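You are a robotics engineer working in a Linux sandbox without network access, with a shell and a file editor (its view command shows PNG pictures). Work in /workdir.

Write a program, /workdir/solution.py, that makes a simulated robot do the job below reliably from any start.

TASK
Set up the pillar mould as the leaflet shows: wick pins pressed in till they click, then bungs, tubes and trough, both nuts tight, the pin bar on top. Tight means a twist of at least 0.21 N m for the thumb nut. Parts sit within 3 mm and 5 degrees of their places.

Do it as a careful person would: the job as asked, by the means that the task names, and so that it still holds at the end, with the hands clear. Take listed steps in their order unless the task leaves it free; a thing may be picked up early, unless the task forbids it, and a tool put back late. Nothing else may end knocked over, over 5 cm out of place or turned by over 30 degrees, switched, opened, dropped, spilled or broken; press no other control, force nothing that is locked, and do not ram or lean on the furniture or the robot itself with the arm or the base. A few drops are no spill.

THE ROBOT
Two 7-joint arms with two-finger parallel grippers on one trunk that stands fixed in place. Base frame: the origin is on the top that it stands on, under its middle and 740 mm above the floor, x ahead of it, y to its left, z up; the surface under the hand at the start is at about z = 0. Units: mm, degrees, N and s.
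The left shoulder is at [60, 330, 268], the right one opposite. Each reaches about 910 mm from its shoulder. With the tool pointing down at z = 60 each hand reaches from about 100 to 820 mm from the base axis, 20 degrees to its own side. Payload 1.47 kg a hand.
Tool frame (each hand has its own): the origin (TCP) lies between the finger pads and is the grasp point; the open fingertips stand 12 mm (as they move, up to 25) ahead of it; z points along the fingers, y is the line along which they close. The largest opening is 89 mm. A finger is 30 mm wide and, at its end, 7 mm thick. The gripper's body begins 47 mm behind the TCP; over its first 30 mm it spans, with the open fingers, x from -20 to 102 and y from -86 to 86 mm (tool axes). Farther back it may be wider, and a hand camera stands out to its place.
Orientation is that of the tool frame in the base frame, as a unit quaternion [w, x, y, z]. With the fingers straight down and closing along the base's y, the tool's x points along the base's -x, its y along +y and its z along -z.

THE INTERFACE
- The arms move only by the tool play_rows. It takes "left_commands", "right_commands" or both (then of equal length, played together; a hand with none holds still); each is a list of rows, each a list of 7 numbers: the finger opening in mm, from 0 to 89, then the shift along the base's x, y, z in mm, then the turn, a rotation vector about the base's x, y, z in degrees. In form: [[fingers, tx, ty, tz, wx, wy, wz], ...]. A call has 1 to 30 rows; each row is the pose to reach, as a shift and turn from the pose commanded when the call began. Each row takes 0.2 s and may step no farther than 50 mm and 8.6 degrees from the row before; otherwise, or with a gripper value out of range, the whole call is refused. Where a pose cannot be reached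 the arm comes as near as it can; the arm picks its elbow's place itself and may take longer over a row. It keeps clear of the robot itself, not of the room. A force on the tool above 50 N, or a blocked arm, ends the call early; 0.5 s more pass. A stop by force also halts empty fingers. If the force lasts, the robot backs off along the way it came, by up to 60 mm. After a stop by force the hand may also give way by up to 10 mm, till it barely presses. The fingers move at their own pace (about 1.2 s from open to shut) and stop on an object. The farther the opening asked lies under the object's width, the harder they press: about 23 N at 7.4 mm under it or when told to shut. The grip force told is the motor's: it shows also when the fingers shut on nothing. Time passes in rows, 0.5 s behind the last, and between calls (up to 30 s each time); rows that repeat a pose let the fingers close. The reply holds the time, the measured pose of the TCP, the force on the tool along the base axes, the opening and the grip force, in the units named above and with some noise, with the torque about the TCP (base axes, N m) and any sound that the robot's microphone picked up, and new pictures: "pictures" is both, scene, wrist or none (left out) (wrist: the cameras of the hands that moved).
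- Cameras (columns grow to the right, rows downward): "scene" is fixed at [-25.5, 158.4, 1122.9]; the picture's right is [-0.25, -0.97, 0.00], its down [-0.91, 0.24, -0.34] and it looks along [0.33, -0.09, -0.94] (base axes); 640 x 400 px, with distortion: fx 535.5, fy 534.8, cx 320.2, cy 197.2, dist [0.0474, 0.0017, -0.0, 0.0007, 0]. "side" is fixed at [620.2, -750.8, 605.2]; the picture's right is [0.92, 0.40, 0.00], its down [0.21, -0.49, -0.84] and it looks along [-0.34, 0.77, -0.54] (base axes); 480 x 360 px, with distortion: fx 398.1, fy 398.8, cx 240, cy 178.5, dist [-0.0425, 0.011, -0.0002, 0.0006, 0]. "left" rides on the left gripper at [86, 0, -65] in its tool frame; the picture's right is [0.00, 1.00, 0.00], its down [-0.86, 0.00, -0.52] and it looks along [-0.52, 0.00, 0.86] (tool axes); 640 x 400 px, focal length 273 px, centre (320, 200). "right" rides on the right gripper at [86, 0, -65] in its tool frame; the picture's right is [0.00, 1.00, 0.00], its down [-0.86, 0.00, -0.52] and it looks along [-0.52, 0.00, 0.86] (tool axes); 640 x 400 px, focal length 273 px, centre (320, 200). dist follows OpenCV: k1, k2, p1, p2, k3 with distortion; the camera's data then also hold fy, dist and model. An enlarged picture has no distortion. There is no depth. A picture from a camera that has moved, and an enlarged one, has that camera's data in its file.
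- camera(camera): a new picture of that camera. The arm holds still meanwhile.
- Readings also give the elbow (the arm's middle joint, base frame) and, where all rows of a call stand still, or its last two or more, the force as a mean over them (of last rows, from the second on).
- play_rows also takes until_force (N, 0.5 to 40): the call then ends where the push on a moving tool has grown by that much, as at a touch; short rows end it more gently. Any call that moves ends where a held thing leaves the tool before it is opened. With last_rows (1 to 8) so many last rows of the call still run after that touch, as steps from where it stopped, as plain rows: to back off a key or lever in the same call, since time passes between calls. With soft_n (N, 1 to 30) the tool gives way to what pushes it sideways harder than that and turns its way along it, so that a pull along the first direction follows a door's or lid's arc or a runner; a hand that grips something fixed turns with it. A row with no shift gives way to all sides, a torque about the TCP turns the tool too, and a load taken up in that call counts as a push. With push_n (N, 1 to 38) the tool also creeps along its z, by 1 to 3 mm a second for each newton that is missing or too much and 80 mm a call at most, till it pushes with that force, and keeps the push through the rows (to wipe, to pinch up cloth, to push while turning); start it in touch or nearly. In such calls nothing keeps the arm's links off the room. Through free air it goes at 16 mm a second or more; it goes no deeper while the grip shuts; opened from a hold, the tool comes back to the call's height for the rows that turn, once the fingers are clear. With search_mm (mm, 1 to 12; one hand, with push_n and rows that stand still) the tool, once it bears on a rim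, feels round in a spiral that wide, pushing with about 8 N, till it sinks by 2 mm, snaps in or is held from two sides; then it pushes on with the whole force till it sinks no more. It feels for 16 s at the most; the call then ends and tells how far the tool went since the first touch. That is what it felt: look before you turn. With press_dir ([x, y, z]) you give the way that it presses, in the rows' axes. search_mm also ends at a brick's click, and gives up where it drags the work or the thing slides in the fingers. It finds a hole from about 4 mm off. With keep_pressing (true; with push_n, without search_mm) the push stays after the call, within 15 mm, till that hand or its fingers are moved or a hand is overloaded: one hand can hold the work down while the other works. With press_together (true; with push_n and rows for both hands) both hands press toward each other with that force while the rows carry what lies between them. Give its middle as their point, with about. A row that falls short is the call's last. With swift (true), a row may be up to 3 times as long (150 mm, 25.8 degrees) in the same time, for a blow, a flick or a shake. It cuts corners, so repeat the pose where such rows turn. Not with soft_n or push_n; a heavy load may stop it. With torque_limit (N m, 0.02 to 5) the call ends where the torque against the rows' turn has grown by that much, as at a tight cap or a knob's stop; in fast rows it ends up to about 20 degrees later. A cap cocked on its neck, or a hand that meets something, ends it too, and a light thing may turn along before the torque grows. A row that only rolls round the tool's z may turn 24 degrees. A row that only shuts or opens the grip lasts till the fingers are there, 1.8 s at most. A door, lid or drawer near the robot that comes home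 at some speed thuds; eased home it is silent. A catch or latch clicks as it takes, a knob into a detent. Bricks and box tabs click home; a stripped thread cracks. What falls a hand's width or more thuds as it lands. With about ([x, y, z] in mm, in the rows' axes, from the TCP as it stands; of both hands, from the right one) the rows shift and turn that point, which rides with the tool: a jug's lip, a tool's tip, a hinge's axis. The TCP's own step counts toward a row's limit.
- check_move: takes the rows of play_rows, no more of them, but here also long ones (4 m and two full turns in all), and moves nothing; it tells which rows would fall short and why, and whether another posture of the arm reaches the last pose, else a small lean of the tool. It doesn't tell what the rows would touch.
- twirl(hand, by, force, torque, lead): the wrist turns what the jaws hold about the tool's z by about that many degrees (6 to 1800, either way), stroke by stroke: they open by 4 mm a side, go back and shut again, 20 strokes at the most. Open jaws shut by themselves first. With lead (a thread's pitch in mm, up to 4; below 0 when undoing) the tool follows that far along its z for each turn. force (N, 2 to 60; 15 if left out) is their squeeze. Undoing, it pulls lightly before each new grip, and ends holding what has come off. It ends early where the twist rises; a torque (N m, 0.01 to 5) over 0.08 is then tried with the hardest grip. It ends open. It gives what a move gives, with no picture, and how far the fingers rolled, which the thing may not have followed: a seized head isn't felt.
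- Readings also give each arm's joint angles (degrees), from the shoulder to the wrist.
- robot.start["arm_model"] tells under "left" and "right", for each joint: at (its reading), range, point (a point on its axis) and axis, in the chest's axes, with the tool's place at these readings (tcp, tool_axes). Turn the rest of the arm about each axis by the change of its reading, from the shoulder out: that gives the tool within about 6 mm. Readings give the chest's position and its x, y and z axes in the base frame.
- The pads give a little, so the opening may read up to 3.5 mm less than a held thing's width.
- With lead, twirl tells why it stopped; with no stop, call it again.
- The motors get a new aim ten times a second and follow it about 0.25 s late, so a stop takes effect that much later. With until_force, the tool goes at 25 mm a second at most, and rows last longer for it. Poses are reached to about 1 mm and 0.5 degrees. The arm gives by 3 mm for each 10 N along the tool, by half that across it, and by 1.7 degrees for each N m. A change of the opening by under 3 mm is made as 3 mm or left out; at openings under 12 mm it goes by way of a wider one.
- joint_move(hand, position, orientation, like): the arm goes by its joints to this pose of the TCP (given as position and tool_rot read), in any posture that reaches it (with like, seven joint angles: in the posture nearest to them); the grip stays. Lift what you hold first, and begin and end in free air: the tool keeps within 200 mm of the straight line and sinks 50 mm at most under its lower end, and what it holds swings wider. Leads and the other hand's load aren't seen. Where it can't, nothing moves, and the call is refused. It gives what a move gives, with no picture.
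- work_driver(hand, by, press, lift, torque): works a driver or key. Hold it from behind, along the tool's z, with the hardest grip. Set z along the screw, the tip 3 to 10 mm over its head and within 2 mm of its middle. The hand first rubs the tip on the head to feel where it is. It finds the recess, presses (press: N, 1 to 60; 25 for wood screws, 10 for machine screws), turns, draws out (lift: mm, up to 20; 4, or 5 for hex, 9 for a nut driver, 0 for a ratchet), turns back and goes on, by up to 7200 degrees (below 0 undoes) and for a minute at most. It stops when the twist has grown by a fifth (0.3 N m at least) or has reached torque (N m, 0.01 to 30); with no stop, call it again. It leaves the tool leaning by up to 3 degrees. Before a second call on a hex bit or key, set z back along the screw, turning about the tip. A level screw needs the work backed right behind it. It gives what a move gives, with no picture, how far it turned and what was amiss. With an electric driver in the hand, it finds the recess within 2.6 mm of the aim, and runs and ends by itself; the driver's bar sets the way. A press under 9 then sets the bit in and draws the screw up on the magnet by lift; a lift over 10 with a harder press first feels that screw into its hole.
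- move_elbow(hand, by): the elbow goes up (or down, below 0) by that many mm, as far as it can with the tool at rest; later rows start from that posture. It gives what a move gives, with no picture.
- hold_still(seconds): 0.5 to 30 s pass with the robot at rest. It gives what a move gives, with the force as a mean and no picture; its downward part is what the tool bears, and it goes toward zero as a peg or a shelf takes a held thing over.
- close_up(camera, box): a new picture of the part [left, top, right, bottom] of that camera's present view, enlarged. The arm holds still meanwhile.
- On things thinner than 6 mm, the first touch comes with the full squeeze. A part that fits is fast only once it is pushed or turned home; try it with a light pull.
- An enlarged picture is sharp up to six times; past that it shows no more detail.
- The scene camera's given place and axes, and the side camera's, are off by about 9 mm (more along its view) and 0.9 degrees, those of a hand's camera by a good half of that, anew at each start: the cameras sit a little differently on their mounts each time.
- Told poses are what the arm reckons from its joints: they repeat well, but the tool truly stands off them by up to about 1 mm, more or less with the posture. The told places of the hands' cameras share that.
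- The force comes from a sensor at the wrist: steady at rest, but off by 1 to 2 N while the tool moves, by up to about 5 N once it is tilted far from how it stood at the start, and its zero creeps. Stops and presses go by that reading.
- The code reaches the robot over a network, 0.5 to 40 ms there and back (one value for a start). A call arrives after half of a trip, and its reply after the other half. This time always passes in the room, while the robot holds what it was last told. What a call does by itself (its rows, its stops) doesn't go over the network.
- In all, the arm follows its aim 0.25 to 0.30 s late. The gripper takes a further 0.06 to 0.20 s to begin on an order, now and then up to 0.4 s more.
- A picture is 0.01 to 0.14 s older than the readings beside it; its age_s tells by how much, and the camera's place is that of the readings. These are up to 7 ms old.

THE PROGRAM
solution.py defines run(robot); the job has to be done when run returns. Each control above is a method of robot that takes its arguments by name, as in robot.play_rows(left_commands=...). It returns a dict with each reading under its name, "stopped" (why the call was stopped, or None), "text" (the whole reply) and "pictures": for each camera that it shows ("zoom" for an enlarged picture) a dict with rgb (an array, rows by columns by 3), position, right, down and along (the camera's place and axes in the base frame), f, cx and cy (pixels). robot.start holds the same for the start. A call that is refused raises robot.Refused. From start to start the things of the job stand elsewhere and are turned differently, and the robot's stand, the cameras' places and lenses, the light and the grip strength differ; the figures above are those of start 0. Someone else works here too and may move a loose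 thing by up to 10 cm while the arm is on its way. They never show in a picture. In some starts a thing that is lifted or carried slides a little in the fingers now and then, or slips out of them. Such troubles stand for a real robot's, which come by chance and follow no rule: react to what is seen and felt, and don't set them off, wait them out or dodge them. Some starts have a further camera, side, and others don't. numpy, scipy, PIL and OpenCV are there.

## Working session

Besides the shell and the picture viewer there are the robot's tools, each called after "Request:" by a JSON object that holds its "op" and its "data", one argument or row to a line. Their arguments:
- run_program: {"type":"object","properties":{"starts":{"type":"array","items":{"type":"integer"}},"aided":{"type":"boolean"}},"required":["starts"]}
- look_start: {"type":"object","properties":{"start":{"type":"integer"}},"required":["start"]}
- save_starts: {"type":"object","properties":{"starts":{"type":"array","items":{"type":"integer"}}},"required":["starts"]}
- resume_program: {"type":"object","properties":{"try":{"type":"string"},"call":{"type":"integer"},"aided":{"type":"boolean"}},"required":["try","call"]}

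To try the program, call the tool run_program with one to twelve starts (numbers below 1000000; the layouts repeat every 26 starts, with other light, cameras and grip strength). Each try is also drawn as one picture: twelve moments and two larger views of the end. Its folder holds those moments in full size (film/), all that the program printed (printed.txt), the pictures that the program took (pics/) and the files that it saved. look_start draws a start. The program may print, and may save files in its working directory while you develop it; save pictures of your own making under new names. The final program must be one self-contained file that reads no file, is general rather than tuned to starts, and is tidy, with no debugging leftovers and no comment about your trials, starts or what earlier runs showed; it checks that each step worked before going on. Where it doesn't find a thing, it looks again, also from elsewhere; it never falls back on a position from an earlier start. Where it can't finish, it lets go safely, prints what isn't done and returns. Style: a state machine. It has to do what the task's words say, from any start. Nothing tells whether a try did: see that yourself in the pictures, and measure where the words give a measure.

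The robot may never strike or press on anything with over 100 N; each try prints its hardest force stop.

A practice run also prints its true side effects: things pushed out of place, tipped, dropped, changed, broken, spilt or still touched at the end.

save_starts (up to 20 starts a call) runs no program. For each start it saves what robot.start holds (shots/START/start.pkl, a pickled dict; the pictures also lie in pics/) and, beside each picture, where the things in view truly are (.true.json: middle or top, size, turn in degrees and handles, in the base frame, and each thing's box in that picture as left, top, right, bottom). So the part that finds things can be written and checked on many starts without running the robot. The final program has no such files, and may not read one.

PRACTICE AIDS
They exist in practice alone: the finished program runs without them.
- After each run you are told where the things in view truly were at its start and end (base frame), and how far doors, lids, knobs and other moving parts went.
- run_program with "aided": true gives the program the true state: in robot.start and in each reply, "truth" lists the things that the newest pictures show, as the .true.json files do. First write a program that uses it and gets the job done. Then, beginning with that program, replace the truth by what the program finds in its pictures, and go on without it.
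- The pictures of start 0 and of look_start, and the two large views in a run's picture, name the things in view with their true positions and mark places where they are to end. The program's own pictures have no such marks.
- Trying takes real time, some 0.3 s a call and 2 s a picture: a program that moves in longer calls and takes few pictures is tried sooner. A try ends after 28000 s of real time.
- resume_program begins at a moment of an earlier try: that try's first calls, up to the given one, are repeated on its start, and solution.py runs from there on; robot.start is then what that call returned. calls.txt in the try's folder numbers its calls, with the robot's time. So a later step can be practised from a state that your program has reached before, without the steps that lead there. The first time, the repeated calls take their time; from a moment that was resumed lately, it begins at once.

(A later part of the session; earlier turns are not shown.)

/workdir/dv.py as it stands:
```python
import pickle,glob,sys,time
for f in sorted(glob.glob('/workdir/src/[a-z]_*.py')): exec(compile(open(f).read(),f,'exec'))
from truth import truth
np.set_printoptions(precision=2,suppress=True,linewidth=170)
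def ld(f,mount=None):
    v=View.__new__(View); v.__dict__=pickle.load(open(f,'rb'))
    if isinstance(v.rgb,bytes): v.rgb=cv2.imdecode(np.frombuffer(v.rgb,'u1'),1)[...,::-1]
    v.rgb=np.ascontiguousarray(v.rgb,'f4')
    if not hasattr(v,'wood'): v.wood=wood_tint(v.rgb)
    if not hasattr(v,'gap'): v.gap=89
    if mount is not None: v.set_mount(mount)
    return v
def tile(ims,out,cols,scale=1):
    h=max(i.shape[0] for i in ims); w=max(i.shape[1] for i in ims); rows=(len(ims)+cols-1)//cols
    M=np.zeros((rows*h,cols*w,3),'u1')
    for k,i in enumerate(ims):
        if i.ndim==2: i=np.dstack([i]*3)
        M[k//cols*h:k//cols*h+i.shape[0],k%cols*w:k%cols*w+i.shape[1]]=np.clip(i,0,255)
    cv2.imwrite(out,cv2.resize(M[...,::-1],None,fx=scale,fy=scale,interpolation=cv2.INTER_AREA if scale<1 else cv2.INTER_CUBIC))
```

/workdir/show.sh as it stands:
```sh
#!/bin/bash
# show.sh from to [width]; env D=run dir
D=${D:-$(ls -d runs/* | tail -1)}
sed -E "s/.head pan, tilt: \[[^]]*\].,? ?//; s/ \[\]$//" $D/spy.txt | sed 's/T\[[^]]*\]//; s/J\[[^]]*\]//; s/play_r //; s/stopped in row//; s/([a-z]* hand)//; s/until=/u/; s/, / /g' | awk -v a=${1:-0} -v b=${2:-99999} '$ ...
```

```bash
cd /workdir && cat src/f_job.py; cat dbg2.py
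```

```text
# ---------------------------------------------------------------- the job

class Stuck(Exception):
    """The job cannot go on."""


FLANGE = Marks(SOCKETS, 16, 17, ruddy)
NUDGES = sorted(((x, y, 0.0) for x in np.arange(-4.5, 4.6, 1.5) for y in (-1.5, 0.0, 1.5)), key=lambda one: np.hypot(one[0], 1.4 * one[1]))
LONG_NUDGES = sorted(((x, y, yaw) for x in (0.0, -1.5, 1.5) for y in (0.0, -1.5, 1.5) for yaw in (0.0, -0.6, 0.6)),
                     key=lambda one: np.linalg.norm(np.multiply(one, [1, 1, 2.4])))
PRESSES = ((7, 0, 0), (12, 0, 0), (15, 0, 0), (16, 0, -2), (16, 0, 2), (18, 0, 4), (18, 0, -4), (20, 0, -6), (20, 0, 0), (20, 0, 6),
           (22, 2, 0), (22, -2, 0))
FEEDS = {PIN: (19.5, 10, 3), BUNG: (131, 75, 2), TUBE: (19, 12, 6), TROUGH: (109, 101, 4), NUT: (126, 112, 3), BAR: (125, 118, 2.5)}


class Job:
    """The state machine: each state is a method that returns the next one."""

    def __init__(self, robot):
        self.robot = robot
        self.left, self.right = self.hands = Hand(robot, "left"), Hand(robot, "right")
        self.room = Room(self.hands)
        self.planner = Planner(self.room, [])
        self.hand = self.kind = self.slot = self.plan = self.hold = None
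        self.parked, self.tries = set(), {}

    def run(self):
        state = self.survey
        try:
            while state:
                state = state()
        except Stuck as reason:
            print("Stopped:", reason)
        self.withdraw()

    # ------------------------------------------------------------ getting about

    def travel(self, hand, place, tool):
        """Takes the hand to a pose at carrying height or over it, with the other arm out of the way."""
        other = self.right if hand is self.left else self.left
        if other not in self.parked:
            self.park(other)
        self.parked.discard(hand)
        return self.go(hand, place, tool)

    def go(self, hand, place, tool):
        """Rises, draws out to where the arm can swing, swings, and goes in to the pose; False where it falls short."""
        start = at(hand.aim, max(hand.aim[2], CARRY_HEIGHT))
        legs = [(hand.move, start, hand.aim_tool)]
        if apart(start, place) > 60 or np.linalg.norm(turn_of(tool @ hand.aim_tool.T)) > 20:
            here, there = self.room.staging(hand, start, hand.aim_tool), self.room.staging(hand, place, tool)
            if there is None:
                raise Stuck("there is no way for the arm")
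            joints = hand.joints
            if here is not None:
                joints = hand.posture(here, hand.aim_tool)
                legs.append((hand.move, here, hand.aim_tool))
            if not all(self.room.arm_is_clear(hand, way) for way in np.linspace(joints, hand.posture(there, tool), 10)[1:-1]):
                angle = -20 * hand.side
                legs.append((hand.swing, at(hand.shoulder + 330 * heading(angle), CARRY_HEIGHT + 20),
                             turn([0, 0, angle - hand.azimuth(there)]) @ tool))
            legs.append((hand.swing, there, tool))
        arrived = True
        for move, *pose in legs + [(hand.move, place, tool)]:
            if not hand.is_at(*pose):
                arrived = move(*pose)
                if hand.stopped:
                    raise Stuck("the arm met something on its way")
        return arrived

    def park(self, hand):
        self.go(hand, *self.room.outlook(hand, 70, lean=0))
        self.parked.add(hand)

    def withdraw(self):
        for hand in self.hands:
            if hand not in self.parked:
                self.park(hand)
        missing = [f"{kind.name} at {slot:+.0f}" for kind in ORDER for slot in kind.slots if (kind, slot) not in self.room.fitted]
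        print("Not done: " + ", ".join(missing) if missing else "The mould is set up.")

    # ------------------------------------------------------------ looking

    def look_round(self, hand, angles):
        views = []
        for outward in angles:
            self.go(hand, *self.room.outlook(hand, outward, 330 if outward < -60 else 380))
            views.append(hand.look())
            if hand is self.left:
                self.room.edge = max(self.room.edge, table_edge(views))
        hand.wood = np.median([view.wood[:2] for view in views], axis=0)
        for view in views:
            view.wood[:2] = hand.wood
        return views

    def calibrate(self, hand):
        """Fits the camera's mount and the base's pose to the sockets, seen from five sides."""
        base, views = self.room.base, []
        middle = base.point(min(SOCKETS[1:-1], key=lambda along: apart(base.point(along), hand.shoulder)))
        for way, z, lean in ((180, 280, 0), (80, 175, 0), (180, 175, -25), (280, 175, 0), (240, 132, 0)):
            tool = attitude(hand.azimuth(middle) + way, lean)
            if not views:
                self.travel(hand, at(middle, z), tool)
            hand.move(at(middle, max(z, 175)), tool)
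            if z >= 175 or hand.feel(at(middle, z)):
                views.append(hand.look(at(middle, BASE.marks.z), 0.46 * (z + 70)))
        hand.move(at(middle, CARRY_HEIGHT))
        for slack in (22, 3):
            sightings = [(view, [(along, view.project(centre)) for along, centre in find_marks(view, base, BASE.marks, slack)])
                         for view in views]
            if sum(bool(pixels) for _, pixels in sightings) < 3:
                raise Stuck("the base's sockets cannot be made out")
            hand.mount, base, misfit = adjust(sightings, base, hand.mount)
        if misfit > 1.0:
            raise Stuck("the views of the base's sockets disagree")
        self.room.base = Thing(base.centre, base.yaw, BASE)

    def take_stock(self, views):
        """Notes where the loose things are that these views show."""
        room = self.room
        centre, half = np.array([300.0, room.edge - 625, 0.0]), (380, 640)
        room.leaflet = next(iter(search(LEAFLET, views, centre, half)), room.leaflet)
        room.loose = [thing for thing in room.loose if thing.kind is PIN]
        for kind in (TROUGH, BAR, BLOCK, TUBE, BUNG, NUT):
            wanted = 1 if kind is BLOCK else sum((kind, slot) not in room.fitted for slot in kind.slots)
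            for pose in self.unclaimed(search(kind, views, centre, half), kind)[:wanted]:
                if kind is BLOCK and room.block:
                    self.shift(room.block, pose)
                elif kind is BLOCK:
                    room.block = Thing(pose.centre, pose.yaw, BLOCK)
                    room.loose += [Thing(pose.point(along, PIN_FOOT), pose.yaw, PIN) for along in BLOCK.marks.places]
                else:
                    room.loose.append(Thing(pose.centre, pose.yaw, kind))

    def unclaimed(self, poses, kind, known_as=None):
        """Those of the poses that no other known thing accounts for."""
        others = [other for other in self.room.standing() if other is not known_as and (kind is not BLOCK or other.kind not in (PIN, BLOCK))]
        return [pose for pose in poses if all(other.outline_distance(pose.centre) > 6 for other in others)]

    def shift(self, thing, pose):
        """Takes a new pose for a thing; the block's pins go with it."""
        yaw = thing.yaw + wrap(pose.yaw - thing.yaw, 180)
        if thing is self.room.block:
            for pin in (other for other in self.room.loose if other.kind is PIN):
                along = (pin.centre - thing.centre) @ heading(thing.yaw)
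                pin.centre, pin.yaw = Pose(pose.centre, yaw).point(along, PIN_FOOT), yaw
        thing.centre, thing.yaw = pose.centre, yaw

    def sight(self, thing):
        """Looks for the thing round its known place, and notes where it is; False where it doesn't show."""
        view = self.hand.look(thing.point(z=thing.kind.height), 125 + thing.kind.length / 3)
        poses = self.unclaimed(search(thing.kind, [view], thing.centre, 115, 0.4), thing.kind, thing)
        for pose in poses:
            if apart(pose.centre, thing.centre) < 9 and abs(wrap(pose.yaw - thing.yaw, 180)) < 6:
                return True
        if poses:
            self.shift(thing, poses[0])
        return bool(poses)

    def gauge(self, pose, marks, near, slack):
        """The pose as its marks round the place near give it, or None."""
        span = 1.6 * marks.radius + slack + (8 if len(marks.places) == 1 else 50)
        return measure(self.hand.look(at(near, pose.centre[2] + marks.z), span), pose, marks, slack)

    def mould_marks(self):
        """The marks that show on the mould before the present part is on."""
        free = tuple(slot for slot in SOCKETS if (self.kind, slot) not in self.room.fitted or self.kind is PIN)
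        if self.kind in (PIN, BUNG, TUBE):
            return replace(FLANGE if self.kind is TUBE else BASE.marks, places=free)
        if self.kind is TROUGH:
            return Marks(SOCKETS, TUBE.seat + TUBE.height, TUBE.marks.radius, dark)
        return replace(TROUGH.marks, z=TROUGH.seat + TROUGH.marks.z, shade=dark)

    def check_base(self):
        """Measures where the base stands now."""
        base = self.room.base
        for _ in range(2):
            pose = self.gauge(base, self.mould_marks(), base.point(np.clip(self.slot, -100, 100)), 6)
            if pose:
                base.centre, base.yaw = pose.centre, pose.yaw
                return True
            for pose in search(BASE, [self.hand.look()], base.centre, 115, 0.3)[:1]:
                self.shift(base, pose)
        return False

    # ------------------------------------------------------------ states

    def survey(self):
        seen = {self.right: self.look_round(self.right, (-15, 28, 70))}
        self.parked.add(self.right)
        seen[self.left] = self.look_round(self.left, (-15, 28, 70, -42, -75))
        poses = search(BASE, sum(seen.values(), []), np.array([330.0, 0.0, 0.0]), (300, 600))
        if not poses:
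            raise Stuck("the mould's base is not to be seen")
        self.room.base = Thing(poses[0].centre, poses[0].yaw, BASE)
        self.calibrate(self.left)
        self.park(self.left)
        self.parked.discard(self.right)
        seen[self.right] += self.look_round(self.right, (-42, -75))
        self.calibrate(self.right)
        for hand, views in seen.items():
            for view in views:
                view.set_mount(hand.mount)
        self.take_stock(sum(seen.values(), []))
        return self.choose

    def look_again(self):
        views = []
        for hand in self.hands:
            self.travel(hand, *self.room.outlook(hand, 70))
            views += self.look_round(hand, (70, 28, -15, -42, -75))
        self.take_stock(views)
        return self.choose

    def choose(self):
        room = self.room
        todo = [(kind, slot) for kind in ORDER for slot in sorted(kind.slots, reverse=kind is TUBE)
                if (kind, slot) not in room.fitted]
        if not todo:
            return None
        self.kind, self.slot = todo[0]
        self.tries[todo[0]] = self.tries.get(todo[0], 0) + 1
        if self.tries[todo[0]] > 8:
            raise Stuck(f"the {self.kind.name} could not be fitted")
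        self.plan = self.planner.make_room(self.kind) or self.planner.plan(self.kind, self.slot)
        if not self.plan:
            if self.tries[todo[0]] > 3:
                raise Stuck(f"no {self.kind.name} is within reach")
            return self.look_again
        self.hand, self.kind = self.plan.hand, self.plan.thing.kind
        return self.approach

    def approach(self):
        plan, hand = self.plan, self.hand
        tool = attitude(plan.yaw, plan.lean)
        if not self.travel(hand, grasp_path(plan.thing, tool)[0], tool):
            return self.refuse()
        hand.grip(plan.thing.kind.opening)
        shown = self.room.block if self.kind is PIN else plan.thing
        before = shown.centre
        if not self.sight(shown):
            return self.look_again
        if shown.centre is not before:
            return self.choose
        return self.grasp

    def refuse(self):
        """Drops a plan that the arm cannot follow."""
        self.planner.refused.append((self.hand, self.plan.lean, self.plan.thing.centre, self.plan.yaw))
        return self.choose

    def grasp(self):
        plan, hand, kind, thing = self.plan, self.hand, self.kind, self.plan.thing
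        tool = attitude(plan.yaw, plan.lean)
        high, over, grip = grasp_path(thing, tool)
        if not hand.reaches([high, over, grip], tool):
            return self.refuse()
        shown = self.room.block if kind is PIN else thing
        if hand.feel(over, tool):
            pose = self.gauge(shown, shown.kind.marks, thing.centre, 11 if shown.kind.long else 8)
            if pose:
                self.shift(shown, pose)
                if kind.long:
                    tool = attitude(plan.yaw + wrap(thing.yaw - plan.yaw, 180), plan.lean)
                high, over, grip = grasp_path(thing, tool)
                if hand.move(over, tool) and hand.feel(grip, tool, 3, 3):
                    hand.grip(max(kind.gap - 14, 0))
                    if abs(hand.gap - kind.gap) < 2.5:
                        return self.lift
                    hand.grip(kind.opening)
        fell_short = "out of reach" in hand.text
        hand.move(at(hand.aim, max(hand.aim[2], over[2])))
        hand.move(high)
        return self.refuse() if fell_short else self.choose

    def lift(self):
        hand, thing = self.hand, self.plan.thing
        pose = Pose(thing.centre - hand.tool[:, 1] * ((thing.centre - hand.place) @ hand.tool[:, 1]), thing.yaw)
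        if self.kind.marks:
            pose = self.gauge(pose, self.kind.marks, pose.centre, 3) or pose
        self.hold = Pose(hand.tool.T @ (pose.centre - hand.place), pose.yaw - yaw_of(hand.tool))
        self.room.loose.remove(thing)
        high, over, _ = grasp_path(thing, hand.aim_tool)
        hand.move(over, step=10)
        hand.move(high)
        return self.set_down if self.plan.spot else self.carry

    def held(self):
        """Where the thing in the hand is."""
        return Pose(self.hand.place + self.hand.tool @ self.hold.centre, yaw_of(self.hand.tool) + self.hold.yaw)

    def still_held(self):
        if abs(self.hand.gap - self.kind.gap) > 3:
            self.hand.look()
            raise Stuck(f"the {self.kind.name} slipped out")
        pose = self.held()
        if self.kind.marks:
            seen = self.gauge(pose, self.kind.marks, pose.centre, 6)
            self.slid = None if seen is None else (self.hand.tool.T @ (seen.centre - pose.centre), seen.yaw - pose.yaw)
        else:
            self.hand.look(pose.centre, 16)

    def set_down(self):
        plan, hand = self.plan, self.hand
        tool = attitude(plan.end_yaw, plan.lean)
        high, over, _ = grasp_path(plan.spot, tool)
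        self.travel(hand, high, tool)
        self.still_held()
        hand.feel(over)
        hand.feel(at(over, (plan.spot.centre - tool @ self.hold.centre)[2] - 3), force=3, step=2)
        self.room.loose.append(Thing(at(self.held().centre, 0), self.held().yaw, self.kind))
        hand.grip(self.kind.opening)
        self.hold = None
        hand.move(over)
        hand.move(high)
        return self.choose

    def over_slot(self, foot):
        """The pose of the tool that holds the part over its place with its foot at this height."""
        base = self.room.base
        yaw = self.plan.end_yaw
        if self.kind.long:
            yaw += wrap(base.yaw - self.hold.yaw - yaw, 180)
        tool = attitude(yaw, self.plan.lean)
        return base.point(self.slot, foot) - tool @ self.hold.centre, tool

    def carry(self):
        hand = self.hand
        place, tool = self.over_slot(self.kind.above)
        aside = (60 + self.kind.width) * heading(wrap(self.room.base.yaw + 90, 180)) * self.kind.long
        self.travel(hand, at(place + aside, CARRY_HEIGHT), tool)
        self.still_held()
        if not self.kind.long:
            hand.feel(at(place, max(place[2], 180)), tool)
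        if not self.check_base():
            raise Stuck("the mould is not to be made out")
        return self.feed

    def feed(self):
        """Lowers the part into its place, feeling round for it where it meets an edge."""
        hand, kind = self.hand, self.kind
        through, bottom, force = FEEDS[kind]
        place, level = self.over_slot(kind.above)
        if kind.long:
            hand.move(at(place, hand.aim[2]), level)
        if not hand.feel(place, level):
            raise Stuck(f"something is in the {kind.name}'s way")
        for along, across, yaw in LONG_NUDGES if kind.long else NUDGES:
            top, tool = Pose(place, yaw_of(level)).point(along, 0, across), turn([0, 0, yaw]) @ level
            hand.move(top, tool)
            if kind is not TUBE or hand.feel(top - (kind.above - bottom - 26) * UP, tool, force):
                hand.feel(top - (kind.above - bottom) * UP, tool, force, 2 if kind is not BUNG else 3)
            if self.held().centre[2] < through:
                return {PIN: self.press, NUT: self.tighten}.get(kind, self.let_go)
            hand.move(at(hand.aim, top[2]), step=15)
        raise Stuck(f"the {kind.name} does not go in")

    def press(self):
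        """Presses the pin home till it clicks, rocking it about its foot where it stands askew."""
        hand, foot = self.hand, self.room.base.point(self.slot, PIN.seat)
        tool = self.over_slot(PIN.seat)[1]
        hand.heard.clear()
        for force, *angles in PRESSES:
            rock = turn(np.array(angles) @ heading(yaw_of(tool) + np.array([0, 90])))
            hand.push(foot - rock @ tool @ self.hold.centre, rock @ tool, force)
            if "snap" in hand.heard:
                return self.let_go
        raise Stuck("the pin did not click")

    def tighten(self):
        hand = self.hand
        hand.grip(NUT.opening - 4)
        hand.move(at(hand.aim, 159))
        for _ in range(12):
            hand.twirl(by=720, force=15, torque=0.3, lead=1.5)
            if "rose to the torque" in hand.text:
                return self.let_go
            hand.move(at(hand.aim, max(hand.aim[2], 153.5)))
        raise Stuck("the nut does not tighten")

    def let_go(self):
        hand = self.hand
        if hand.opening < self.kind.gap + 8:
            hand.grip(self.kind.opening)
        self.hold = None
        self.room.fitted.add((self.kind, self.slot))
        hand.move(at(hand.aim, max(hand.aim[2] + 20, 190)), step=20)
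        seat = self.room.seated(self.kind, self.slot)
        if self.kind.marks:
            self.gauge(seat, self.kind.marks, seat.centre, 12)
        hand.move(at(hand.aim, CARRY_HEIGHT))
        return self.choose


def run(robot):
    Job(robot).run()


# ======== debugging harness (not part of the final program)
import pickle as _p, time as _t, traceback as _tb
def log(*a):
    with open('spy.txt','a') as f, np.printoptions(precision=1,suppress=True,linewidth=200): print('   #',*a,file=f)
class Spy:
    def __init__(s,r): s._r=r; s.start=r.start; s.Refused=r.Refused; s.n=0; s.t0=_t.time()
    def __getattr__(s,name):
        f=getattr(s._r,name)
        def g(**k):
            s.n+=1
            try: r=f(**k)
            except Exception as e:
                open('spy.txt','a').write(f'{s.n} {name} REFUSED {e}\n'); raise
            h='left' if 'left_commands' in k or 'left' in (k.get('hand'),k.get('camera')) else 'right'
            extra=[l[:260].replace('the force on the tool changed by as much as was asked; the commanded pose now lies on the row\'s line, as far along as the tool got','TOUCH') for l in r['text'].split('\n') if not l.startswith(('left_','right_','chest','clock','left joints','right joints','head pan','hardest press','stops so far','taken','every row')) and 'of its own' not in l]
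            opts=''.join(f' {a[:5]}={b}' for a,b in k.items() if not a.endswith('commands') and a not in('hand','camera','box','position','orientation','like'))
            s_=f"{s.n} {name[:6]} {h[0]}{opts}"
            if h+'_position' in r and name not in('camera','close_up','check_move'): s_+=f" t{r['clock']} {r[h+'_position']} F{r[h+'_force']} T{r[h+'_wrist_torque']} g{r[h+'_finger_gap']} J{[round(x) for x in r[h+'_joint angles']]}"
            if r.get('truth') and name in('camera','close_up'): _p.dump(r['truth'],open(f't{s.n:04d}.pkl','wb'))
            open('spy.txt','a').write(s_+(f' {extra}' if extra else '')+'\n')
            return r
        return g
_look=Hand.look
def _look2(self,*a,**k):
    v=_look(self,*a,**k); d=dict(v.__dict__); d['rgb']=cv2.imencode('.jpg',v.rgb[...,::-1].astype('u1'),[1,96,cv2.IMWRITE_JPEG_SAMPLING_FACTOR,0x111111])[1].tobytes()
    v.n=self.robot.n; _p.dump(d,open(f'v{v.n:04d}.pkl','wb')); return v
Hand.look=_look2
def _fmt(p): return None if p is None else f'({p.centre[0]:.1f} {p.centre[1]:.1f} {p.centre[2]:.0f} {p.yaw:.1f})'
_fm=find_marks
def find_marks(view,pose,marks,slack):
    f=_fm(view,pose,marks,slack)
    _p.dump((pose.centre,pose.yaw,(marks.places,marks.z,marks.radius,marks.shade.__name__),slack),open(f'm{view.n:04d}.pkl','wb'))
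    log('marks',view.n,f'r{marks.radius}',' '.join('%d:%.1f,%.1f'%(a,*(c-pose.point(a))[:2]) for a,c in f) or 'NONE'); return f
_se=search
def search(kind,views,*a):
    t=_t.time(); f=_se(kind,views,*a); log('search',kind.name,views[0].n,' '.join(_fmt(p) for p in f[:7]) or 'NONE'); return f
def _trace(name):
    f=getattr(Job,name)
    def g(self,*a,**k):
        r=f(self,*a,**k); P=self.plan
        if name=='choose' and r and P: log('PLAN',P.thing.kind.name,self.slot,P.hand.name,_fmt(P.thing),'lean',P.lean,'yaw %.0f %.0f room %.1f'%(P.yaw,P.end_yaw,P.room),'spot',_fmt(P.spot),'real %.0f'%(_t.time()-self.robot.t0))
        if name=='lift': log('hold',self.hold.centre,'%.2f'%self.hold.yaw)
        if name=='still_held': log('slid',self.__dict__.pop('slid',None))
        if name=='calibrate': log('mount',a[0].mount,_fmt(self.room.base),self.room.edge)
        if name in STATES:
            log('>',name,'->',getattr(r,'__name__',r))
            _p.dump(self.snapshot(getattr(r,'__name__',None)),open(f's{self.robot.n:04d}.pkl','wb'))
        return r
    g.__name__=name; setattr(Job,name,g)
STATES=[n for n in 'survey choose approach grasp lift set_down slide carry feed press tighten let_go check inspect look_again recover'.split() if hasattr(Job,n)]
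for _n in STATES+['still_held','calibrate']:
    if hasattr(Job,_n): _trace(_n)
def _snap(self,state):
    R=self.room; T=lambda t: None if t is None else (t.centre,t.yaw,t.kind.name if hasattr(t,'kind') else None)
    return dict(state=state,base=T(R.base),block=T(R.block),leaflet=T(R.leaflet),edge=R.edge,loose=[T(t) for t in R.loose],fitted=[(k.name,s) for k,s in R.fitted],
                hands=[(h.mount,h.wood,h.opening,h in self.parked) for h in self.hands])
Job.snapshot=_snap
def restore(job,d):
    K={k.name:k for k in (BASE,BLOCK,LEAFLET)+ORDER}; R=job.room
    T=lambda t: None if t is None else Thing(t[0],t[1],K.get(t[2],LEAFLET))
    R.base,R.block,R.leaflet,R.edge=T(d['base']),T(d['block']),T(d['leaflet']),d['edge']; R.loose=[T(t) for t in d['loose']]; R.fitted={(K[k],s) for k,s in d['fitted']}
    for h,(m,w,o,p) in zip(job.hands,d['hands']):
        h.mount,h.wood,h.opening=m,w,o
        if p: job.parked.add(h)
def run(robot):
    job=Job(Spy(robot))
    if RESUME:
        restore(job,_p.loads(RESUME)); job.survey=lambda: job.choose
    job.run(); log('END real %.0f'%(_t.time()-job.robot.t0))
```

```bash
cd /workdir && tail -40 solution.py | cut -c1-200 | grep -v '^RESUME'; ls runs | tail -20; cat vv.py t10.py t16.py t7.py
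```

```text
for _n in STATES+['still_held','calibrate']:
    if hasattr(Job,_n): _trace(_n)
def _snap(self,state):
    R=self.room; T=lambda t: None if t is None else (t.centre,t.yaw,t.kind.name if hasattr(t,'kind') else None)
    return dict(state=state,base=T(R.base),block=T(R.block),leaflet=T(R.leaflet),edge=R.edge,loose=[T(t) for t in R.loose],fitted=[(k.name,s) for k,s in R.fitted],
                hands=[(h.mount,h.wood,h.opening,h in self.parked) for h in self.hands])
Job.snapshot=_snap
def restore(job,d):
    K={k.name:k for k in (BASE,BLOCK,LEAFLET)+ORDER}; R=job.room
    T=lambda t: None if t is None else Thing(t[0],t[1],K.get(t[2],LEAFLET))
    R.base,R.block,R.leaflet,R.edge=T(d['base']),T(d['block']),T(d['leaflet']),d['edge']; R.loose=[T(t) for t in d['loose']]; R.fitted={(K[k],s) for k,s in d['fitted']}
    for h,(m,w,o,p) in zip(job.hands,d['hands']):
        h.mount,h.wood,h.opening=m,w,o
        if p: job.parked.add(h)
def run(robot):
    job=Job(Spy(robot))
    if RESUME:
        restore(job,_p.loads(RESUME)); job.survey=lambda: job.choose
    job.run(); log('END real %.0f'%(_t.time()-job.robot.t0))
def exp(job):
    h=job.left; R=job.room; rb=job.robot
    def tilt(slot):
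        r=rb.camera(camera='left'); p=R.base.point(slot,80)
        T=[t for t in r['truth'] if 'wick' in t['name'] and np.linalg.norm(t['centre']-p)<20]
        log('truth',[(t['centre'],t.get('tilt'),t.get('foot_top_z')) for t in T])
    for slot,steps in ((0,(1,2,3,4,5,6,4,2,0)),(50,(3,8,12,6,0))):
        tool=attitude(R.base.yaw+30); p=R.base.point(slot,140)
        job.travel(h,at(p,275),tool); h.grip(24); h.feel(p,tool); h.grip(0); log('slot',slot)
        for s in steps:
            h.move(p+s*tool[:,1],tool)
        h.grip(24); h.move(p+40*UP); tilt(slot); h.move(p); h.grip(0)
        log('pull'); h.feel(p+6*UP,force=2.5,step=1); h.move(p); h.grip(24); h.move(at(p,200)); tilt(slot)
    slot=-50; tool=attitude(R.base.yaw+30); p=R.base.point(slot,160)
    job.travel(h,at(p,275),tool); h.grip(24); h.feel(p,tool); log('finger push')
    for s in (9,11,12,13,14,16,19,13,11,0): h.move(p+s*tool[:,1],tool)
    h.move(at(p,200)); tilt(slot); h.move(at(p,140)); h.grip(0)
    log('pull'); h.feel(at(p,146),force=2.5,step=1); h.feel(at(p,152),force=8,step=1); h.move(at(p,140)); h.grip(24); h.move(at(p,200)); tilt(slot)
def run(robot):
    job=Job(Spy(robot)); restore(job,_p.loads(RESUME)); exp(job)
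026_start0
027_start0
028_start0
029_start0
029_start3
030_start0
030_start3
031_start27
031_start28
031_start30
031_start32
031_start34
031_start37
031_start39
031_start41
031_start44
031_start46
031_start47
031_start51
032_start30
# vv.py run n n n ... -> m.png : views with the marks expected (green) and found (magenta)
from dv import *
import os
D=sorted(glob.glob('runs/'+sys.argv[1]+'*'))[0]; ims=[]
args=sys.argv[2:]; sc=1; cols=2
for a in list(args):
    if a.startswith('s='): sc=float(a[2:]); args.remove(a)
    if a.startswith('c='): cols=int(a[2:]); args.remove(a)
for a in args:
    d=D
    if ':' in a: d=sorted(glob.glob('runs/'+a.split(':')[0]+'*'))[0]; a=a.split(':')[1]
    n=int(a); v=ld(f'{d}/v{n:04d}.pkl'); im=np.ascontiguousarray(255*(v.rgb/255)**0.8,'u1')
    if os.path.exists(f'{d}/m{n:04d}.pkl'):
        c,y,(pl,z,r,sh),sl=pickle.load(open(f'{d}/m{n:04d}.pkl','rb')); P=Pose(c,y); M=Marks(pl,z,r,globals()[sh])
        for al in pl:
            for p in v.project(P.point(al,z)+r*heading(np.arange(0,360,45.))): cv2.circle(im,tuple(int(x) for x in np.clip(p,-99,999)),1,(0,255,0),-1)
        for al,cc in find_marks(v,P,M,sl):
            for p in v.project(cc+r*heading(np.arange(22,360,45.))): cv2.circle(im,tuple(int(x) for x in p),1,(255,0,255),-1)
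    cv2.putText(im,a,(5,20),0,0.7,(255,255,0),2); ims.append(im)
tile(ims,'m.png',cols,sc)
from dv import *
import solution as S
class FR:
    def __init__(s,st): s.start=st
def load(run,n):
    D=sorted(glob.glob('runs/'+run+'*'))[0]; s=int(D.split('start')[1])
    st=pickle.load(open(f'shots/{s%26}/start.pkl','rb')); J=S.Job(FR(st)); S.restore(J,pickle.load(open(f'{D}/s{n:04d}.pkl','rb'))); return J
if __name__=='__main__':
    J=load('030_start3',556); R=J.room; P=J.planner
    print(R.edge,R.base,R.leaflet,[(t.kind.name,t.centre,t.yaw) for t in R.loose])
    th=[t for t in R.loose if t.kind is S.TROUGH][0]; here=R.obstacles(th,th); tg=R.seated(S.TROUGH,0)
    for h in J.hands:
        for yaw in (th.yaw,th.yaw+180):
            tool=attitude(yaw); hi,ov,g=S.grasp_path(th,tool)
            print(h.name,yaw,S.hand_clearance(here,g,tool,66),R.admits(h,g,tool),R.admits(h,hi,tool),h.posture(g,tool),R.staging(h,hi,tool))
        for yaw in (tg.yaw,tg.yaw+180):
            tool=attitude(yaw); hi,ov,g=S.grasp_path(tg,tool)
            print('  fit',h.name,yaw,R.admits(h,g,tool),R.admits(h,hi,tool),h.posture(g,tool),R.staging(h,hi,tool))
import pickle,glob,sys,re,numpy as np
D=glob.glob('runs/'+sys.argv[1])[0]; a,b=int(sys.argv[2]),int(sys.argv[3]); last=None
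for f in sorted(glob.glob(D+'/t*.pkl')):
    n=int(f[-8:-4])
    if a<=n<=b:
        T=[t for t in pickle.load(open(f,'rb')) if sys.argv[4] in t['name']]
        s=' '.join('(%d %d %d %s)'%(*t['centre'],'t%d'%t['tilt'] if 'tilt' in t else '') for t in sorted(T,key=lambda t:t['centre'][1]))
        if s and s!=last: print(n,s); last=s
from dv import *
class FR:
    def __init__(s,st): s.start=st
def room_of(s):
    T=truth(s); st=pickle.load(open(f'shots/{s}/start.pkl','rb')); J=Job(FR(st)); R=J.room
    P=lambda t,k,z=0: Thing(at(t['centre'],z),t['yaw']%180,k)
    R.base=P(T['base'][0],BASE); by=R.base.centre[1]
    R.edge=525 if by<-50 else 625 if by<40 else 725 if by<140 else 825
    R.leaflet=Thing(np.array([max(R.base.centre[0]+175,max(t['centre'][0] for k in('tube','bung','nut') for t in T.get(k,[]) if abs(t['centre'][1]-by)<230 or k=='x' ) +30 if False else 0),by,0]),90,LEAFLET)
    for k in (BUNG,TUBE,TROUGH,BAR,NUT): R.loose+=[P(t,k) for t in T.get(k.name,[])]
    pins=np.array([t['centre'] for t in T['pin']]); yaw=T['pin'][0]['yaw']%180; al=(pins-pins[0])@heading(yaw)
    c=pins[0]+heading(yaw)*(al.max()-80); R.block=Thing(at(c,0),yaw,BLOCK)
    R.loose+=[Thing(R.block.point(a,6),yaw,PIN) for a in BLOCK.marks.places]
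    return J
for s in map(int,sys.argv[1:]):
    J=room_of(s); R=J.room; out=[]; t=time.time()
    for k in ORDER:
        o=''
        for slot in (k.slots[::-1] if k is TUBE else k.slots):
            for _ in range(5):
                if not any(x.kind is k for x in R.loose): R.fitted.add((k,slot)); break
                p=J.planner.make_room(k) or J.planner.plan(k,slot)
                if not p: o+=' FAIL'+str([x.centre[:2] for x in R.loose if x.kind is k]); R.fitted.add((k,slot)); break
                o+=' '+(p.thing.kind.name.upper() if p.thing.kind is not k else '')+p.hand.name[0]+(f'{p.lean:+.0f}' if p.lean else '')+(f'/{p.room:.0f}' if p.room<10 else '')
                th=p.thing; R.loose.remove(th)
                if p.spot: R.loose.append(p.spot); o+=f'>{apart(p.spot.centre,th.centre):.0f}'
                else: R.fitted.add((k,slot)); break
        out.append(k.name[:2]+':'+o)
    print(s,'|'.join(out),'%.0fs'%(time.time()-t),flush=True)
```

```bash
cd /workdir && D=runs/032_start30 ./show.sh 0 200 210 | head -90; ./brief.sh 031_start30 031_start34
```

```text
1 joint_ l t341.8 [340.0 -92.0 274.3] F[-0.3 -0.2 -0.1]  g24.0 
2 l t342.8 [339.9 -91.8 274.4] F[-0.2 -0.2 0.0]  g24.0 
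3 l u4.0 t348.7 [339.5 -91.8 139.8] F[-0.2 -0.2 -0.2]  g24.0 
4 l t350.3 [339.5 -91.7 139.9] F[-0.2 -0.1 -0.4]  g3.8  ['heard: pop']
   # slot 0
5 l t351.1 [338.5 -92.1 139.8] F[0.2 -0.3 -0.1]  g3.8 
6 l t351.8 [337.5 -92.9 139.9] F[0.7 0.8 0.1]  g3.8 
7 l t352.6 [337.2 -93.2 141.2] F[1.6 0.1 0.6]  g3.8 
8 l t353.4 [336.3 -94.1 140.9] F[2.2 0.8 2.1]  g3.8 
9 l t354.1 [336.0 -93.7 140.9] F[3.3 0.5 1.7]  g3.8 
10 l t355.0 [335.9 -94.3 141.0] F[3.2 2.2 3.9]  g3.8 
11 l t355.8 [336.4 -93.8 141.0] F[2.6 1.7 4.0]  g3.8 
12 l t356.6 [337.4 -93.4 141.1] F[2.0 1.4 3.9]  g3.8 
13 l t357.3 [338.3 -92.5 140.8] F[1.2 0.5 4.0]  g3.5 
14 l t359.1 [338.0 -92.5 140.8] F[0.0 -0.2 0.0]  g24.0 
15 l t359.9 [338.3 -91.8 178.6] F[-0.2 -0.2 -0.3]  g24.0 
   # truth [([338.0 -93.0 81.0] 0 [13.0 148.0])]
17 l t360.7 [339.1 -91.8 138.9] F[-0.3 -0.3 -0.2]  g24.0 
18 l t362.2 [339.1 -91.6 138.6] F[0.1 -0.1 -0.3]  g3.5 
   # pull
19 l u2.5 t364.2 [338.8 -92.6 144.9] F[-0.2 -0.4 -0.4]  g3.5 
20 l t365.0 [339.5 -92.3 139.4] F[0.3 -0.1 0.0]  g3.5 
21 l t366.4 [339.5 -92.3 139.3] F[-0.1 -0.3 0.0]  g24.0 
22 l t367.3 [338.8 -91.4 199.5] F[-0.3 -0.5 -0.3]  g24.0 
   # truth [([338.0 -92.0 81.0] 0 [13.0 148.0])]
24 l t368.3 [339.5 -91.5 273.9] F[-0.5 0.0 -1.0]  g24.0 
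25 l t369.3 [339.4 -42.0 275.3] F[0.0 0.1 0.3]  g24.0 
26 l t370.3 [339.5 -42.3 275.0] F[-0.1 -0.4 0.0]  g24.0 
27 l u4.0 t376.4 [339.1 -41.8 139.9] F[-0.2 -0.3 0.1]  g24.0 
28 l t378.0 [339.0 -41.8 139.9] F[-0.3 -0.3 0.1]  g3.8 
   # slot 50
29 l t378.8 [337.8 -42.9 139.9] F[1.1 0.6 0.2]  g3.8  ['heard: pop']
30 l t379.5 [334.8 -44.3 139.9] F[3.9 2.2 0.0]  g4.5 
31 l t380.3 [331.0 -47.3 139.5] F[4.5 2.8 -0.2]  g4.8 
32 l t381.1 [334.7 -44.5 139.9] F[4.3 2.0 -0.2]  g4.5 
33 l t381.9 [338.3 -42.4 139.8] F[1.6 1.3 0.1]  g3.8 
34 l t383.2 [337.9 -42.6 139.7] F[-0.4 -0.2 -0.2]  g24.0  ['heard: snap']
35 l t384.2 [338.3 -43.0 180.2] F[-0.1 0.0 -0.3]  g24.0 
   # truth [([339.0 -42.0 80.0] 0 [12.0 147.0])]
37 l t385.2 [338.6 -43.2 140.0] F[-0.4 -0.1 0.1]  g24.0 
38 l t386.8 [338.7 -42.1 139.8] F[1.4 0.9 0.1]  g3.5  ['heard: pop']
   # pull
39 l u2.5 t387.9 [339.4 -42.8 140.9] F[0.7 0.2 1.1]  g3.5  [' 3 : TOUCH']
40 l t388.7 [338.9 -41.7 140.8] F[1.4 0.1 1.7]  g3.5 
41 l t390.0 [339.0 -41.7 139.2] F[-0.3 0.0 -0.1]  g24.0 
42 l t391.0 [338.4 -41.5 199.2] F[-0.3 0.0 -0.2]  g24.0 
   # truth [([339.0 -42.0 81.0] 0 [13.0 148.0])]
44 l t392.0 [338.5 -41.5 274.3] F[-0.3 -0.1 -0.1]  g24.0 
45 joint_ l t393.2 [339.7 -141.9 274.6] F[-0.5 -0.3 0.0]  g24.0 
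46 l t394.1 [339.7 -141.9 274.7] F[-0.4 0.0 -0.1]  g24.0 
47 l u4.0 t399.3 [339.4 -141.9 160.1] F[-0.1 -0.4 0.1]  g24.0 
   # finger push
48 l t400.1 [331.1 -146.3 160.0] F[-0.2 -0.4 -0.3]  g24.0 
49 l t400.9 [330.1 -147.5 160.2] F[-0.4 -0.3 -0.2]  g24.0 
50 l t401.6 [329.0 -147.7 159.9] F[-0.2 -0.3 -0.1]  g24.0  ['heard: pop']
51 l t402.4 [327.6 -148.5 159.9] F[-0.2 -0.1 0.0]  g24.0 
52 l t403.2 [327.8 -148.4 160.1] F[-0.1 -0.2 0.1]  g24.0 
53 l t403.9 [325.7 -150.7 160.0] F[-0.2 -0.1 0.0]  g24.0 
54 l t404.7 [322.5 -152.2 159.8] F[-0.3 -0.3 0.0]  g24.0 
55 l t405.5 [327.7 -148.2 159.8] F[-0.3 -0.3 -0.1]  g24.0 
56 l t406.2 [330.0 -147.0 159.7] F[-0.3 -0.2 -0.2]  g24.0 
57 l t407.0 [339.2 -141.7 160.8] F[-0.3 -0.3 -0.2]  g24.0  ['heard: snap']
58 l t407.8 [339.6 -142.0 200.2] F[-0.4 -0.2 -0.1]  g24.0 
   # truth
60 l t408.8 [339.3 -142.5 140.2] F[-0.4 -0.5 0.4]  g24.0 
61 l t410.4 [339.2 -142.4 140.0] F[-0.5 -0.5 0.0]  g3.8 
   # pull
62 l u2.5 t411.5 [339.1 -142.2 140.9] F[-0.3 -0.4 2.3]  g3.8  ['heard: pop' ' 3 : TOUCH']
63 l u8 t414.5 [339.6 -141.9 150.8] F[0.0 -0.1 -0.2]  g3.8 
64 l t415.2 [339.4 -141.7 140.4] F[-0.8 -0.3 2.4]  g3.8 
65 l t416.6 [339.5 -141.9 139.4] F[-0.2 -0.2 0.1]  g24.0 
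66 l t417.6 [339.0 -141.7 199.5] F[-0.1 -0.4 -0.3]  g24.0 
   # truth
== 031_start30
52: pin -100 r (116 100) lean-15 T115.3 ppp SNAP@75
78: pin -50 l (137 135) lean15 T121.5 ppp SNAP@102
105: pin 0 l (205 236) lean-15 T122.7 T123.8 T121.6 ppp SNAP@134
137: pin 50 l (183 206) lean-15 BLOCKED@143 [grasp->choose]
145: pin 50 l (183 206) lean-15 T121.1 ppp SNAP@166
169: pin 100 l (159 171) lean15 BLOCKED@175 [grasp->choose]
177: pin 100 l (159 171) lean15 BLOCKED@181 [grasp->choose]
183: pin 100 l (159 171) lean15 BLOCKED@188 [grasp->choose]
190: pin 100 l (159 171) lean15 T115.2 ppp SNAP@211
214: bung -100 r (452 41) T163.9 POP@235 SNAP, THUD@236
239: bung -50 l (455 101) POP@260 nomark@263
264: bung 0 l (378 136)
288: bung 50 l (406 410) T164.0 nomark@311
312: bung 100 l (188 330) lean30 RELAY T35.8
335: bung 100 l (310 331)
361: tube 100 r (345 -332) T108.6
386: tube 50 r (483 -348) T108.2
410: tube 0 r (528 -532) T108.0
434: tube -50 r (108 -135) lean-15 RELAY nomark@452 T92.7
458: tube -50 r (143 -90) [approach->choose]
463: tube -50 r (142 -91) T108.8
487: tube -100 r (240 -386) lean-15 RELAY nomark@505 T92.9
511: tube -100 r (308 -391) [approach->choose]
516: tube -100 r (307 -390) T108.3
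540: trough 0 r (225 -147) T133.2
566: nut -160 r (396 -388) T161.8 w156 w154 w151 w153!
598: nut 160 r (326 -560) T155.4 w158 w157 w154 w154!
631: bar 0 r (447 -183) T152.0 POP, POP, POP, POP@651 SNAP, SNAP, SNAP@652 END real 1870
== 031_start34
51: pin -100 l (186 259) lean15 T115.7 ppp SNAP@75
78: pin -50 l (194 420) lean15 T122.2 T123.1 T115.6 ppp SNAP@107
110: pin 0 l (192 378) lean15 T122.8 T124.4 T115.8 ppp SNAP@139
142: pin 50 l (189 298) lean-15 T122.2 T123.2 T123.1 T123.3 T124.0 T123.6 T122.5 T124.5 T124.7 T115.6 ppp SNAP@192
195: pin 100 l (192 338) lean15 T115.9 ppp SNAP@218
221: bung -100 l (347 304)
245: bung -50 l (282 324)
271: bung 0 l (266 428) nomark@279 [grasp->choose]
281: bung 0 l (266 428) [approach->choose]
283: bung 0 l (380 426) POP@304
308: bung 50 l (340 479)
332: bung 100 l (77 238) lean30 RELAY SHORT@341 SHORT@345 T35.9
355: bung 100 l (316 286) [approach->choose]
359: bung 100 l (320 285)
384: bar 100 l (390 120) RELAY T29.6
405: tube 100 r (282 -208) slid(-0.5,-0.7,0.0)@422 T108.4
432: tube 50 r (440 -250) T108.1
456: tube 0 r (520 -250) T108.1
480: tube -50 r (303 -382) T108.2
506: tube -100 r (213 -292) lean-15 RELAY nomark@514 [grasp->choose]
516: tube -100 r (213 -292) lean-15 RELAY nomark@532 T91.9
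538: tube -100 r (292 -237) [approach->choose]
543: tube -100 r (292 -236) T108.0
567: trough 0 l (177 -63) T132.0
592: nut -160 r (277 -293) T155.0 w156 w152 w152 w154!
627: nut 160 r (490 -168) lean-15 RELAY nomark@642 T37.1
648: nut 160 r (492 -201) [approach->choose]
651: nut 160 r (491 -201) T154.8 w156 w154 w151 w154!
682: bar 0 l (383 382) T152.1 END real 2031
```

```bash
cd /workdir && ls runs/031_start30 | grep -v -E '^[vmst][0-9]{4}' ; cat runs/031_start30/printed.txt; D=runs/031_start30 ./show.sh 225 290 190 | grep -v '#'
```

```text
calls.txt
film
film.png
pics
printed.txt
solution.py
spy.txt
The mould is set up.
225 r t361.1 [450.2 40.6 33.7] F[0.0 0.8 1.0]  g20.8  ['hardest press of base trunk or arm so far: 56 N']
227 r t362.6 [450.4 40.2 64.1] F[0.2 0.8 0.0]  g20.8  ['hardest press of base trunk or arm so far: 56 N']
228 r t364.3 [449.9 40.1 274.6] F[0.0 0.7 0.1]  g20.8  ['hardest press of base trunk or arm so far: 56 N']
229 joint_ r t366.1 [339.0 -192.1 274.9] F[0.3 1.0 0.0]  g20.8  ['hardest press of base trunk or arm so far: 56 N']
231 r u4.0 t370.3 [339.5 -191.9 185.5] F[0.1 0.6 0.2]  g20.8  ['hardest press of base trunk or arm so far: 56 N']
233 r u4.0 t371.1 [338.3 -191.1 185.5] F[0.3 0.5 0.3]  g20.8  ['hardest press of base trunk or arm so far: 56 N']
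234 r t371.9 [338.3 -191.1 185.5] F[0.3 0.6 0.3]  g20.8  ['hardest press of base trunk or arm so far: 56 N']
235 r u2 t374.3 [337.9 -191.0 163.9] F[0.2 0.7 0.3]  g26.9  ['heard: pop' 'hardest press of base trunk or arm so far: 56 N' ' 9 : TOUCH']
236 r t375.7 [337.9 -191.1 163.9] F[0.2 0.8 0.5]  g41.9  ['heard: snap thud' 'hardest press of base trunk or arm so far: 56 N']
237 r t376.6 [337.6 -191.0 190.5] F[0.3 0.6 0.1]  g41.9  ['hardest press of base trunk or arm so far: 56 N']
239 r t377.8 [337.8 -191.3 274.9] F[0.4 0.5 0.1]  g41.9  ['hardest press of base trunk or arm so far: 56 N']
240 joint_ r t380.6 [189.1 -687.6 379.8] F[0.4 0.6 0.2]  g41.9  ['hardest press of base trunk or arm so far: 56 N']
241 joint_ l t383.1 [455.3 101.8 275.4] F[-0.2 -0.1 -0.2]  g24.0  ['hardest press of base trunk or arm so far: 56 N']
242 l t385.2 [455.3 100.7 275.0] F[-0.2 -0.2 -0.1]  g41.9  ['hardest press of base trunk or arm so far: 56 N']
245 l u4.0 t391.9 [454.8 100.5 127.8] F[-0.1 -0.1 -0.1]  g41.9  ['hardest press of base trunk or arm so far: 56 N']
246 l u4.0 t395.0 [454.8 101.2 63.8] F[-0.1 -0.1 -0.1]  g41.9  ['hardest press of base trunk or arm so far: 56 N']
248 l t395.9 [455.5 101.3 64.0] F[-0.2 0.0 0.0]  g41.9  ['hardest press of base trunk or arm so far: 56 N']
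249 l u3 t398.6 [455.4 102.0 34.1] F[-0.3 -0.2 0.1]  g41.9  ['hardest press of base trunk or arm so far: 56 N']
250 l t400.2 [455.5 101.7 35.0] F[-0.4 -0.1 2.5]  g19.8  ['hardest press of base trunk or arm so far: 56 N']
252 l t401.4 [455.2 101.7 63.9] F[-0.3 -0.4 -0.3]  g19.8  ['hardest press of base trunk or arm so far: 56 N']
253 l t403.2 [455.0 102.0 275.3] F[-0.2 -0.2 -0.2]  g19.8  ['hardest press of base trunk or arm so far: 56 N']
254 joint_ l t405.4 [338.9 -139.4 274.6] F[-0.2 -0.1 -0.4]  g19.8  ['hardest press of base trunk or arm so far: 56 N']
256 l u4.0 t410.4 [337.5 -141.2 187.1] F[-0.1 -0.1 -0.1]  g19.8  ['hardest press of base trunk or arm so far: 56 N']
258 l u4.0 t411.2 [338.4 -142.1 187.3] F[-0.4 -0.1 -0.1]  g19.8  ['hardest press of base trunk or arm so far: 56 N']
259 l t411.9 [338.3 -142.1 187.3] F[-0.4 -0.2 -0.2]  g19.8  ['hardest press of base trunk or arm so far: 56 N']
260 l u2 t417.7 [338.0 -141.6 109.9] F[-0.2 -0.3 -0.1]  g25.9  ['heard: pop' 'hardest press of base trunk or arm so far: 56 N']
261 l t419.1 [338.0 -141.5 109.7] F[-0.1 -0.4 0.1]  g42.2  ['hardest press of base trunk or arm so far: 56 N']
262 l t420.6 [337.5 -141.5 190.2] F[-0.1 -0.7 -0.2]  g42.2  ['hardest press of base trunk or arm so far: 56 N']
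264 l t421.9 [337.7 -141.4 274.7] F[0.1 -0.4 -0.4]  g42.2  ['hardest press of base trunk or arm so far: 56 N']
265 joint_ l t424.5 [378.5 136.0 275.1] F[-0.2 -0.2 0.0]  g42.2  ['hardest press of base trunk or arm so far: 56 N']
266 l t425.5 [378.5 135.7 275.2] F[-0.2 -0.3 -0.1]  g42.2  ['hardest press of base trunk or arm so far: 56 N']
269 l u4.0 t432.1 [378.4 135.3 128.0] F[-0.2 -0.2 0.0]  g42.2  ['hardest press of base trunk or arm so far: 56 N']
270 l u4.0 t435.3 [378.3 135.4 64.2] F[-0.1 -0.4 0.2]  g42.2  ['hardest press of base trunk or arm so far: 56 N']
272 l t436.1 [381.5 137.0 63.8] F[-0.3 -0.1 0.1]  g42.2  ['hardest press of base trunk or arm so far: 56 N']
273 l u3 t438.7 [380.9 137.3 33.5] F[-0.2 -0.3 0.0]  g42.2  ['hardest press of base trunk or arm so far: 56 N']
274 l t440.2 [381.1 137.6 34.8] F[-1.5 0.5 2.9]  g20.8  ['hardest press of base trunk or arm so far: 56 N']
276 l t441.7 [381.4 136.7 64.3] F[-0.2 -0.2 -0.3]  g20.8  ['hardest press of base trunk or arm so far: 56 N']
277 l t443.6 [380.8 136.9 275.4] F[-0.1 -0.4 0.1]  g20.8  ['hardest press of base trunk or arm so far: 56 N']
278 joint_ l t446.2 [338.1 -92.7 275.4] F[-0.3 -0.4 -0.4]  g20.8  ['hardest press of base trunk or arm so far: 56 N']
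280 l u4.0 t450.4 [338.6 -92.6 186.8] F[0.0 -0.3 0.0]  g20.8  ['hardest press of base trunk or arm so far: 56 N']
282 l u4.0 t451.2 [338.7 -92.5 186.8] F[-0.1 -0.2 0.0]  g20.8  ['hardest press of base trunk or arm so far: 56 N']
283 l t452.0 [339.8 -92.3 186.6] F[-0.2 -0.4 -0.2]  g20.8  ['hardest press of base trunk or arm so far: 56 N']
284 l u2 t457.7 [339.4 -92.8 109.8] F[-0.3 -0.5 -0.1]  g26.9  ['hardest press of base trunk or arm so far: 56 N']
285 l t459.1 [339.4 -92.8 109.8] F[-0.3 -0.5 -0.1]  g41.6  ['hardest press of base trunk or arm so far: 56 N']
286 l t460.7 [339.3 -92.4 190.9] F[-0.4 -0.3 0.0]  g41.6  ['hardest press of base trunk or arm so far: 56 N']
288 l t461.9 [339.2 -92.6 274.9] F[0.1 -0.3 -0.5]  g41.6  ['hardest press of base trunk or arm so far: 56 N']
289 joint_ l t464.1 [405.3 410.9 274.8] F[-0.2 -0.4 -0.1]  g41.6  ['hardest press of base trunk or arm so far: 56 N']
290 l t465.1 [405.3 409.9 274.9] F[-0.2 -0.3 0.1]  g41.6  ['hardest press of base trunk or arm so far: 56 N']
```

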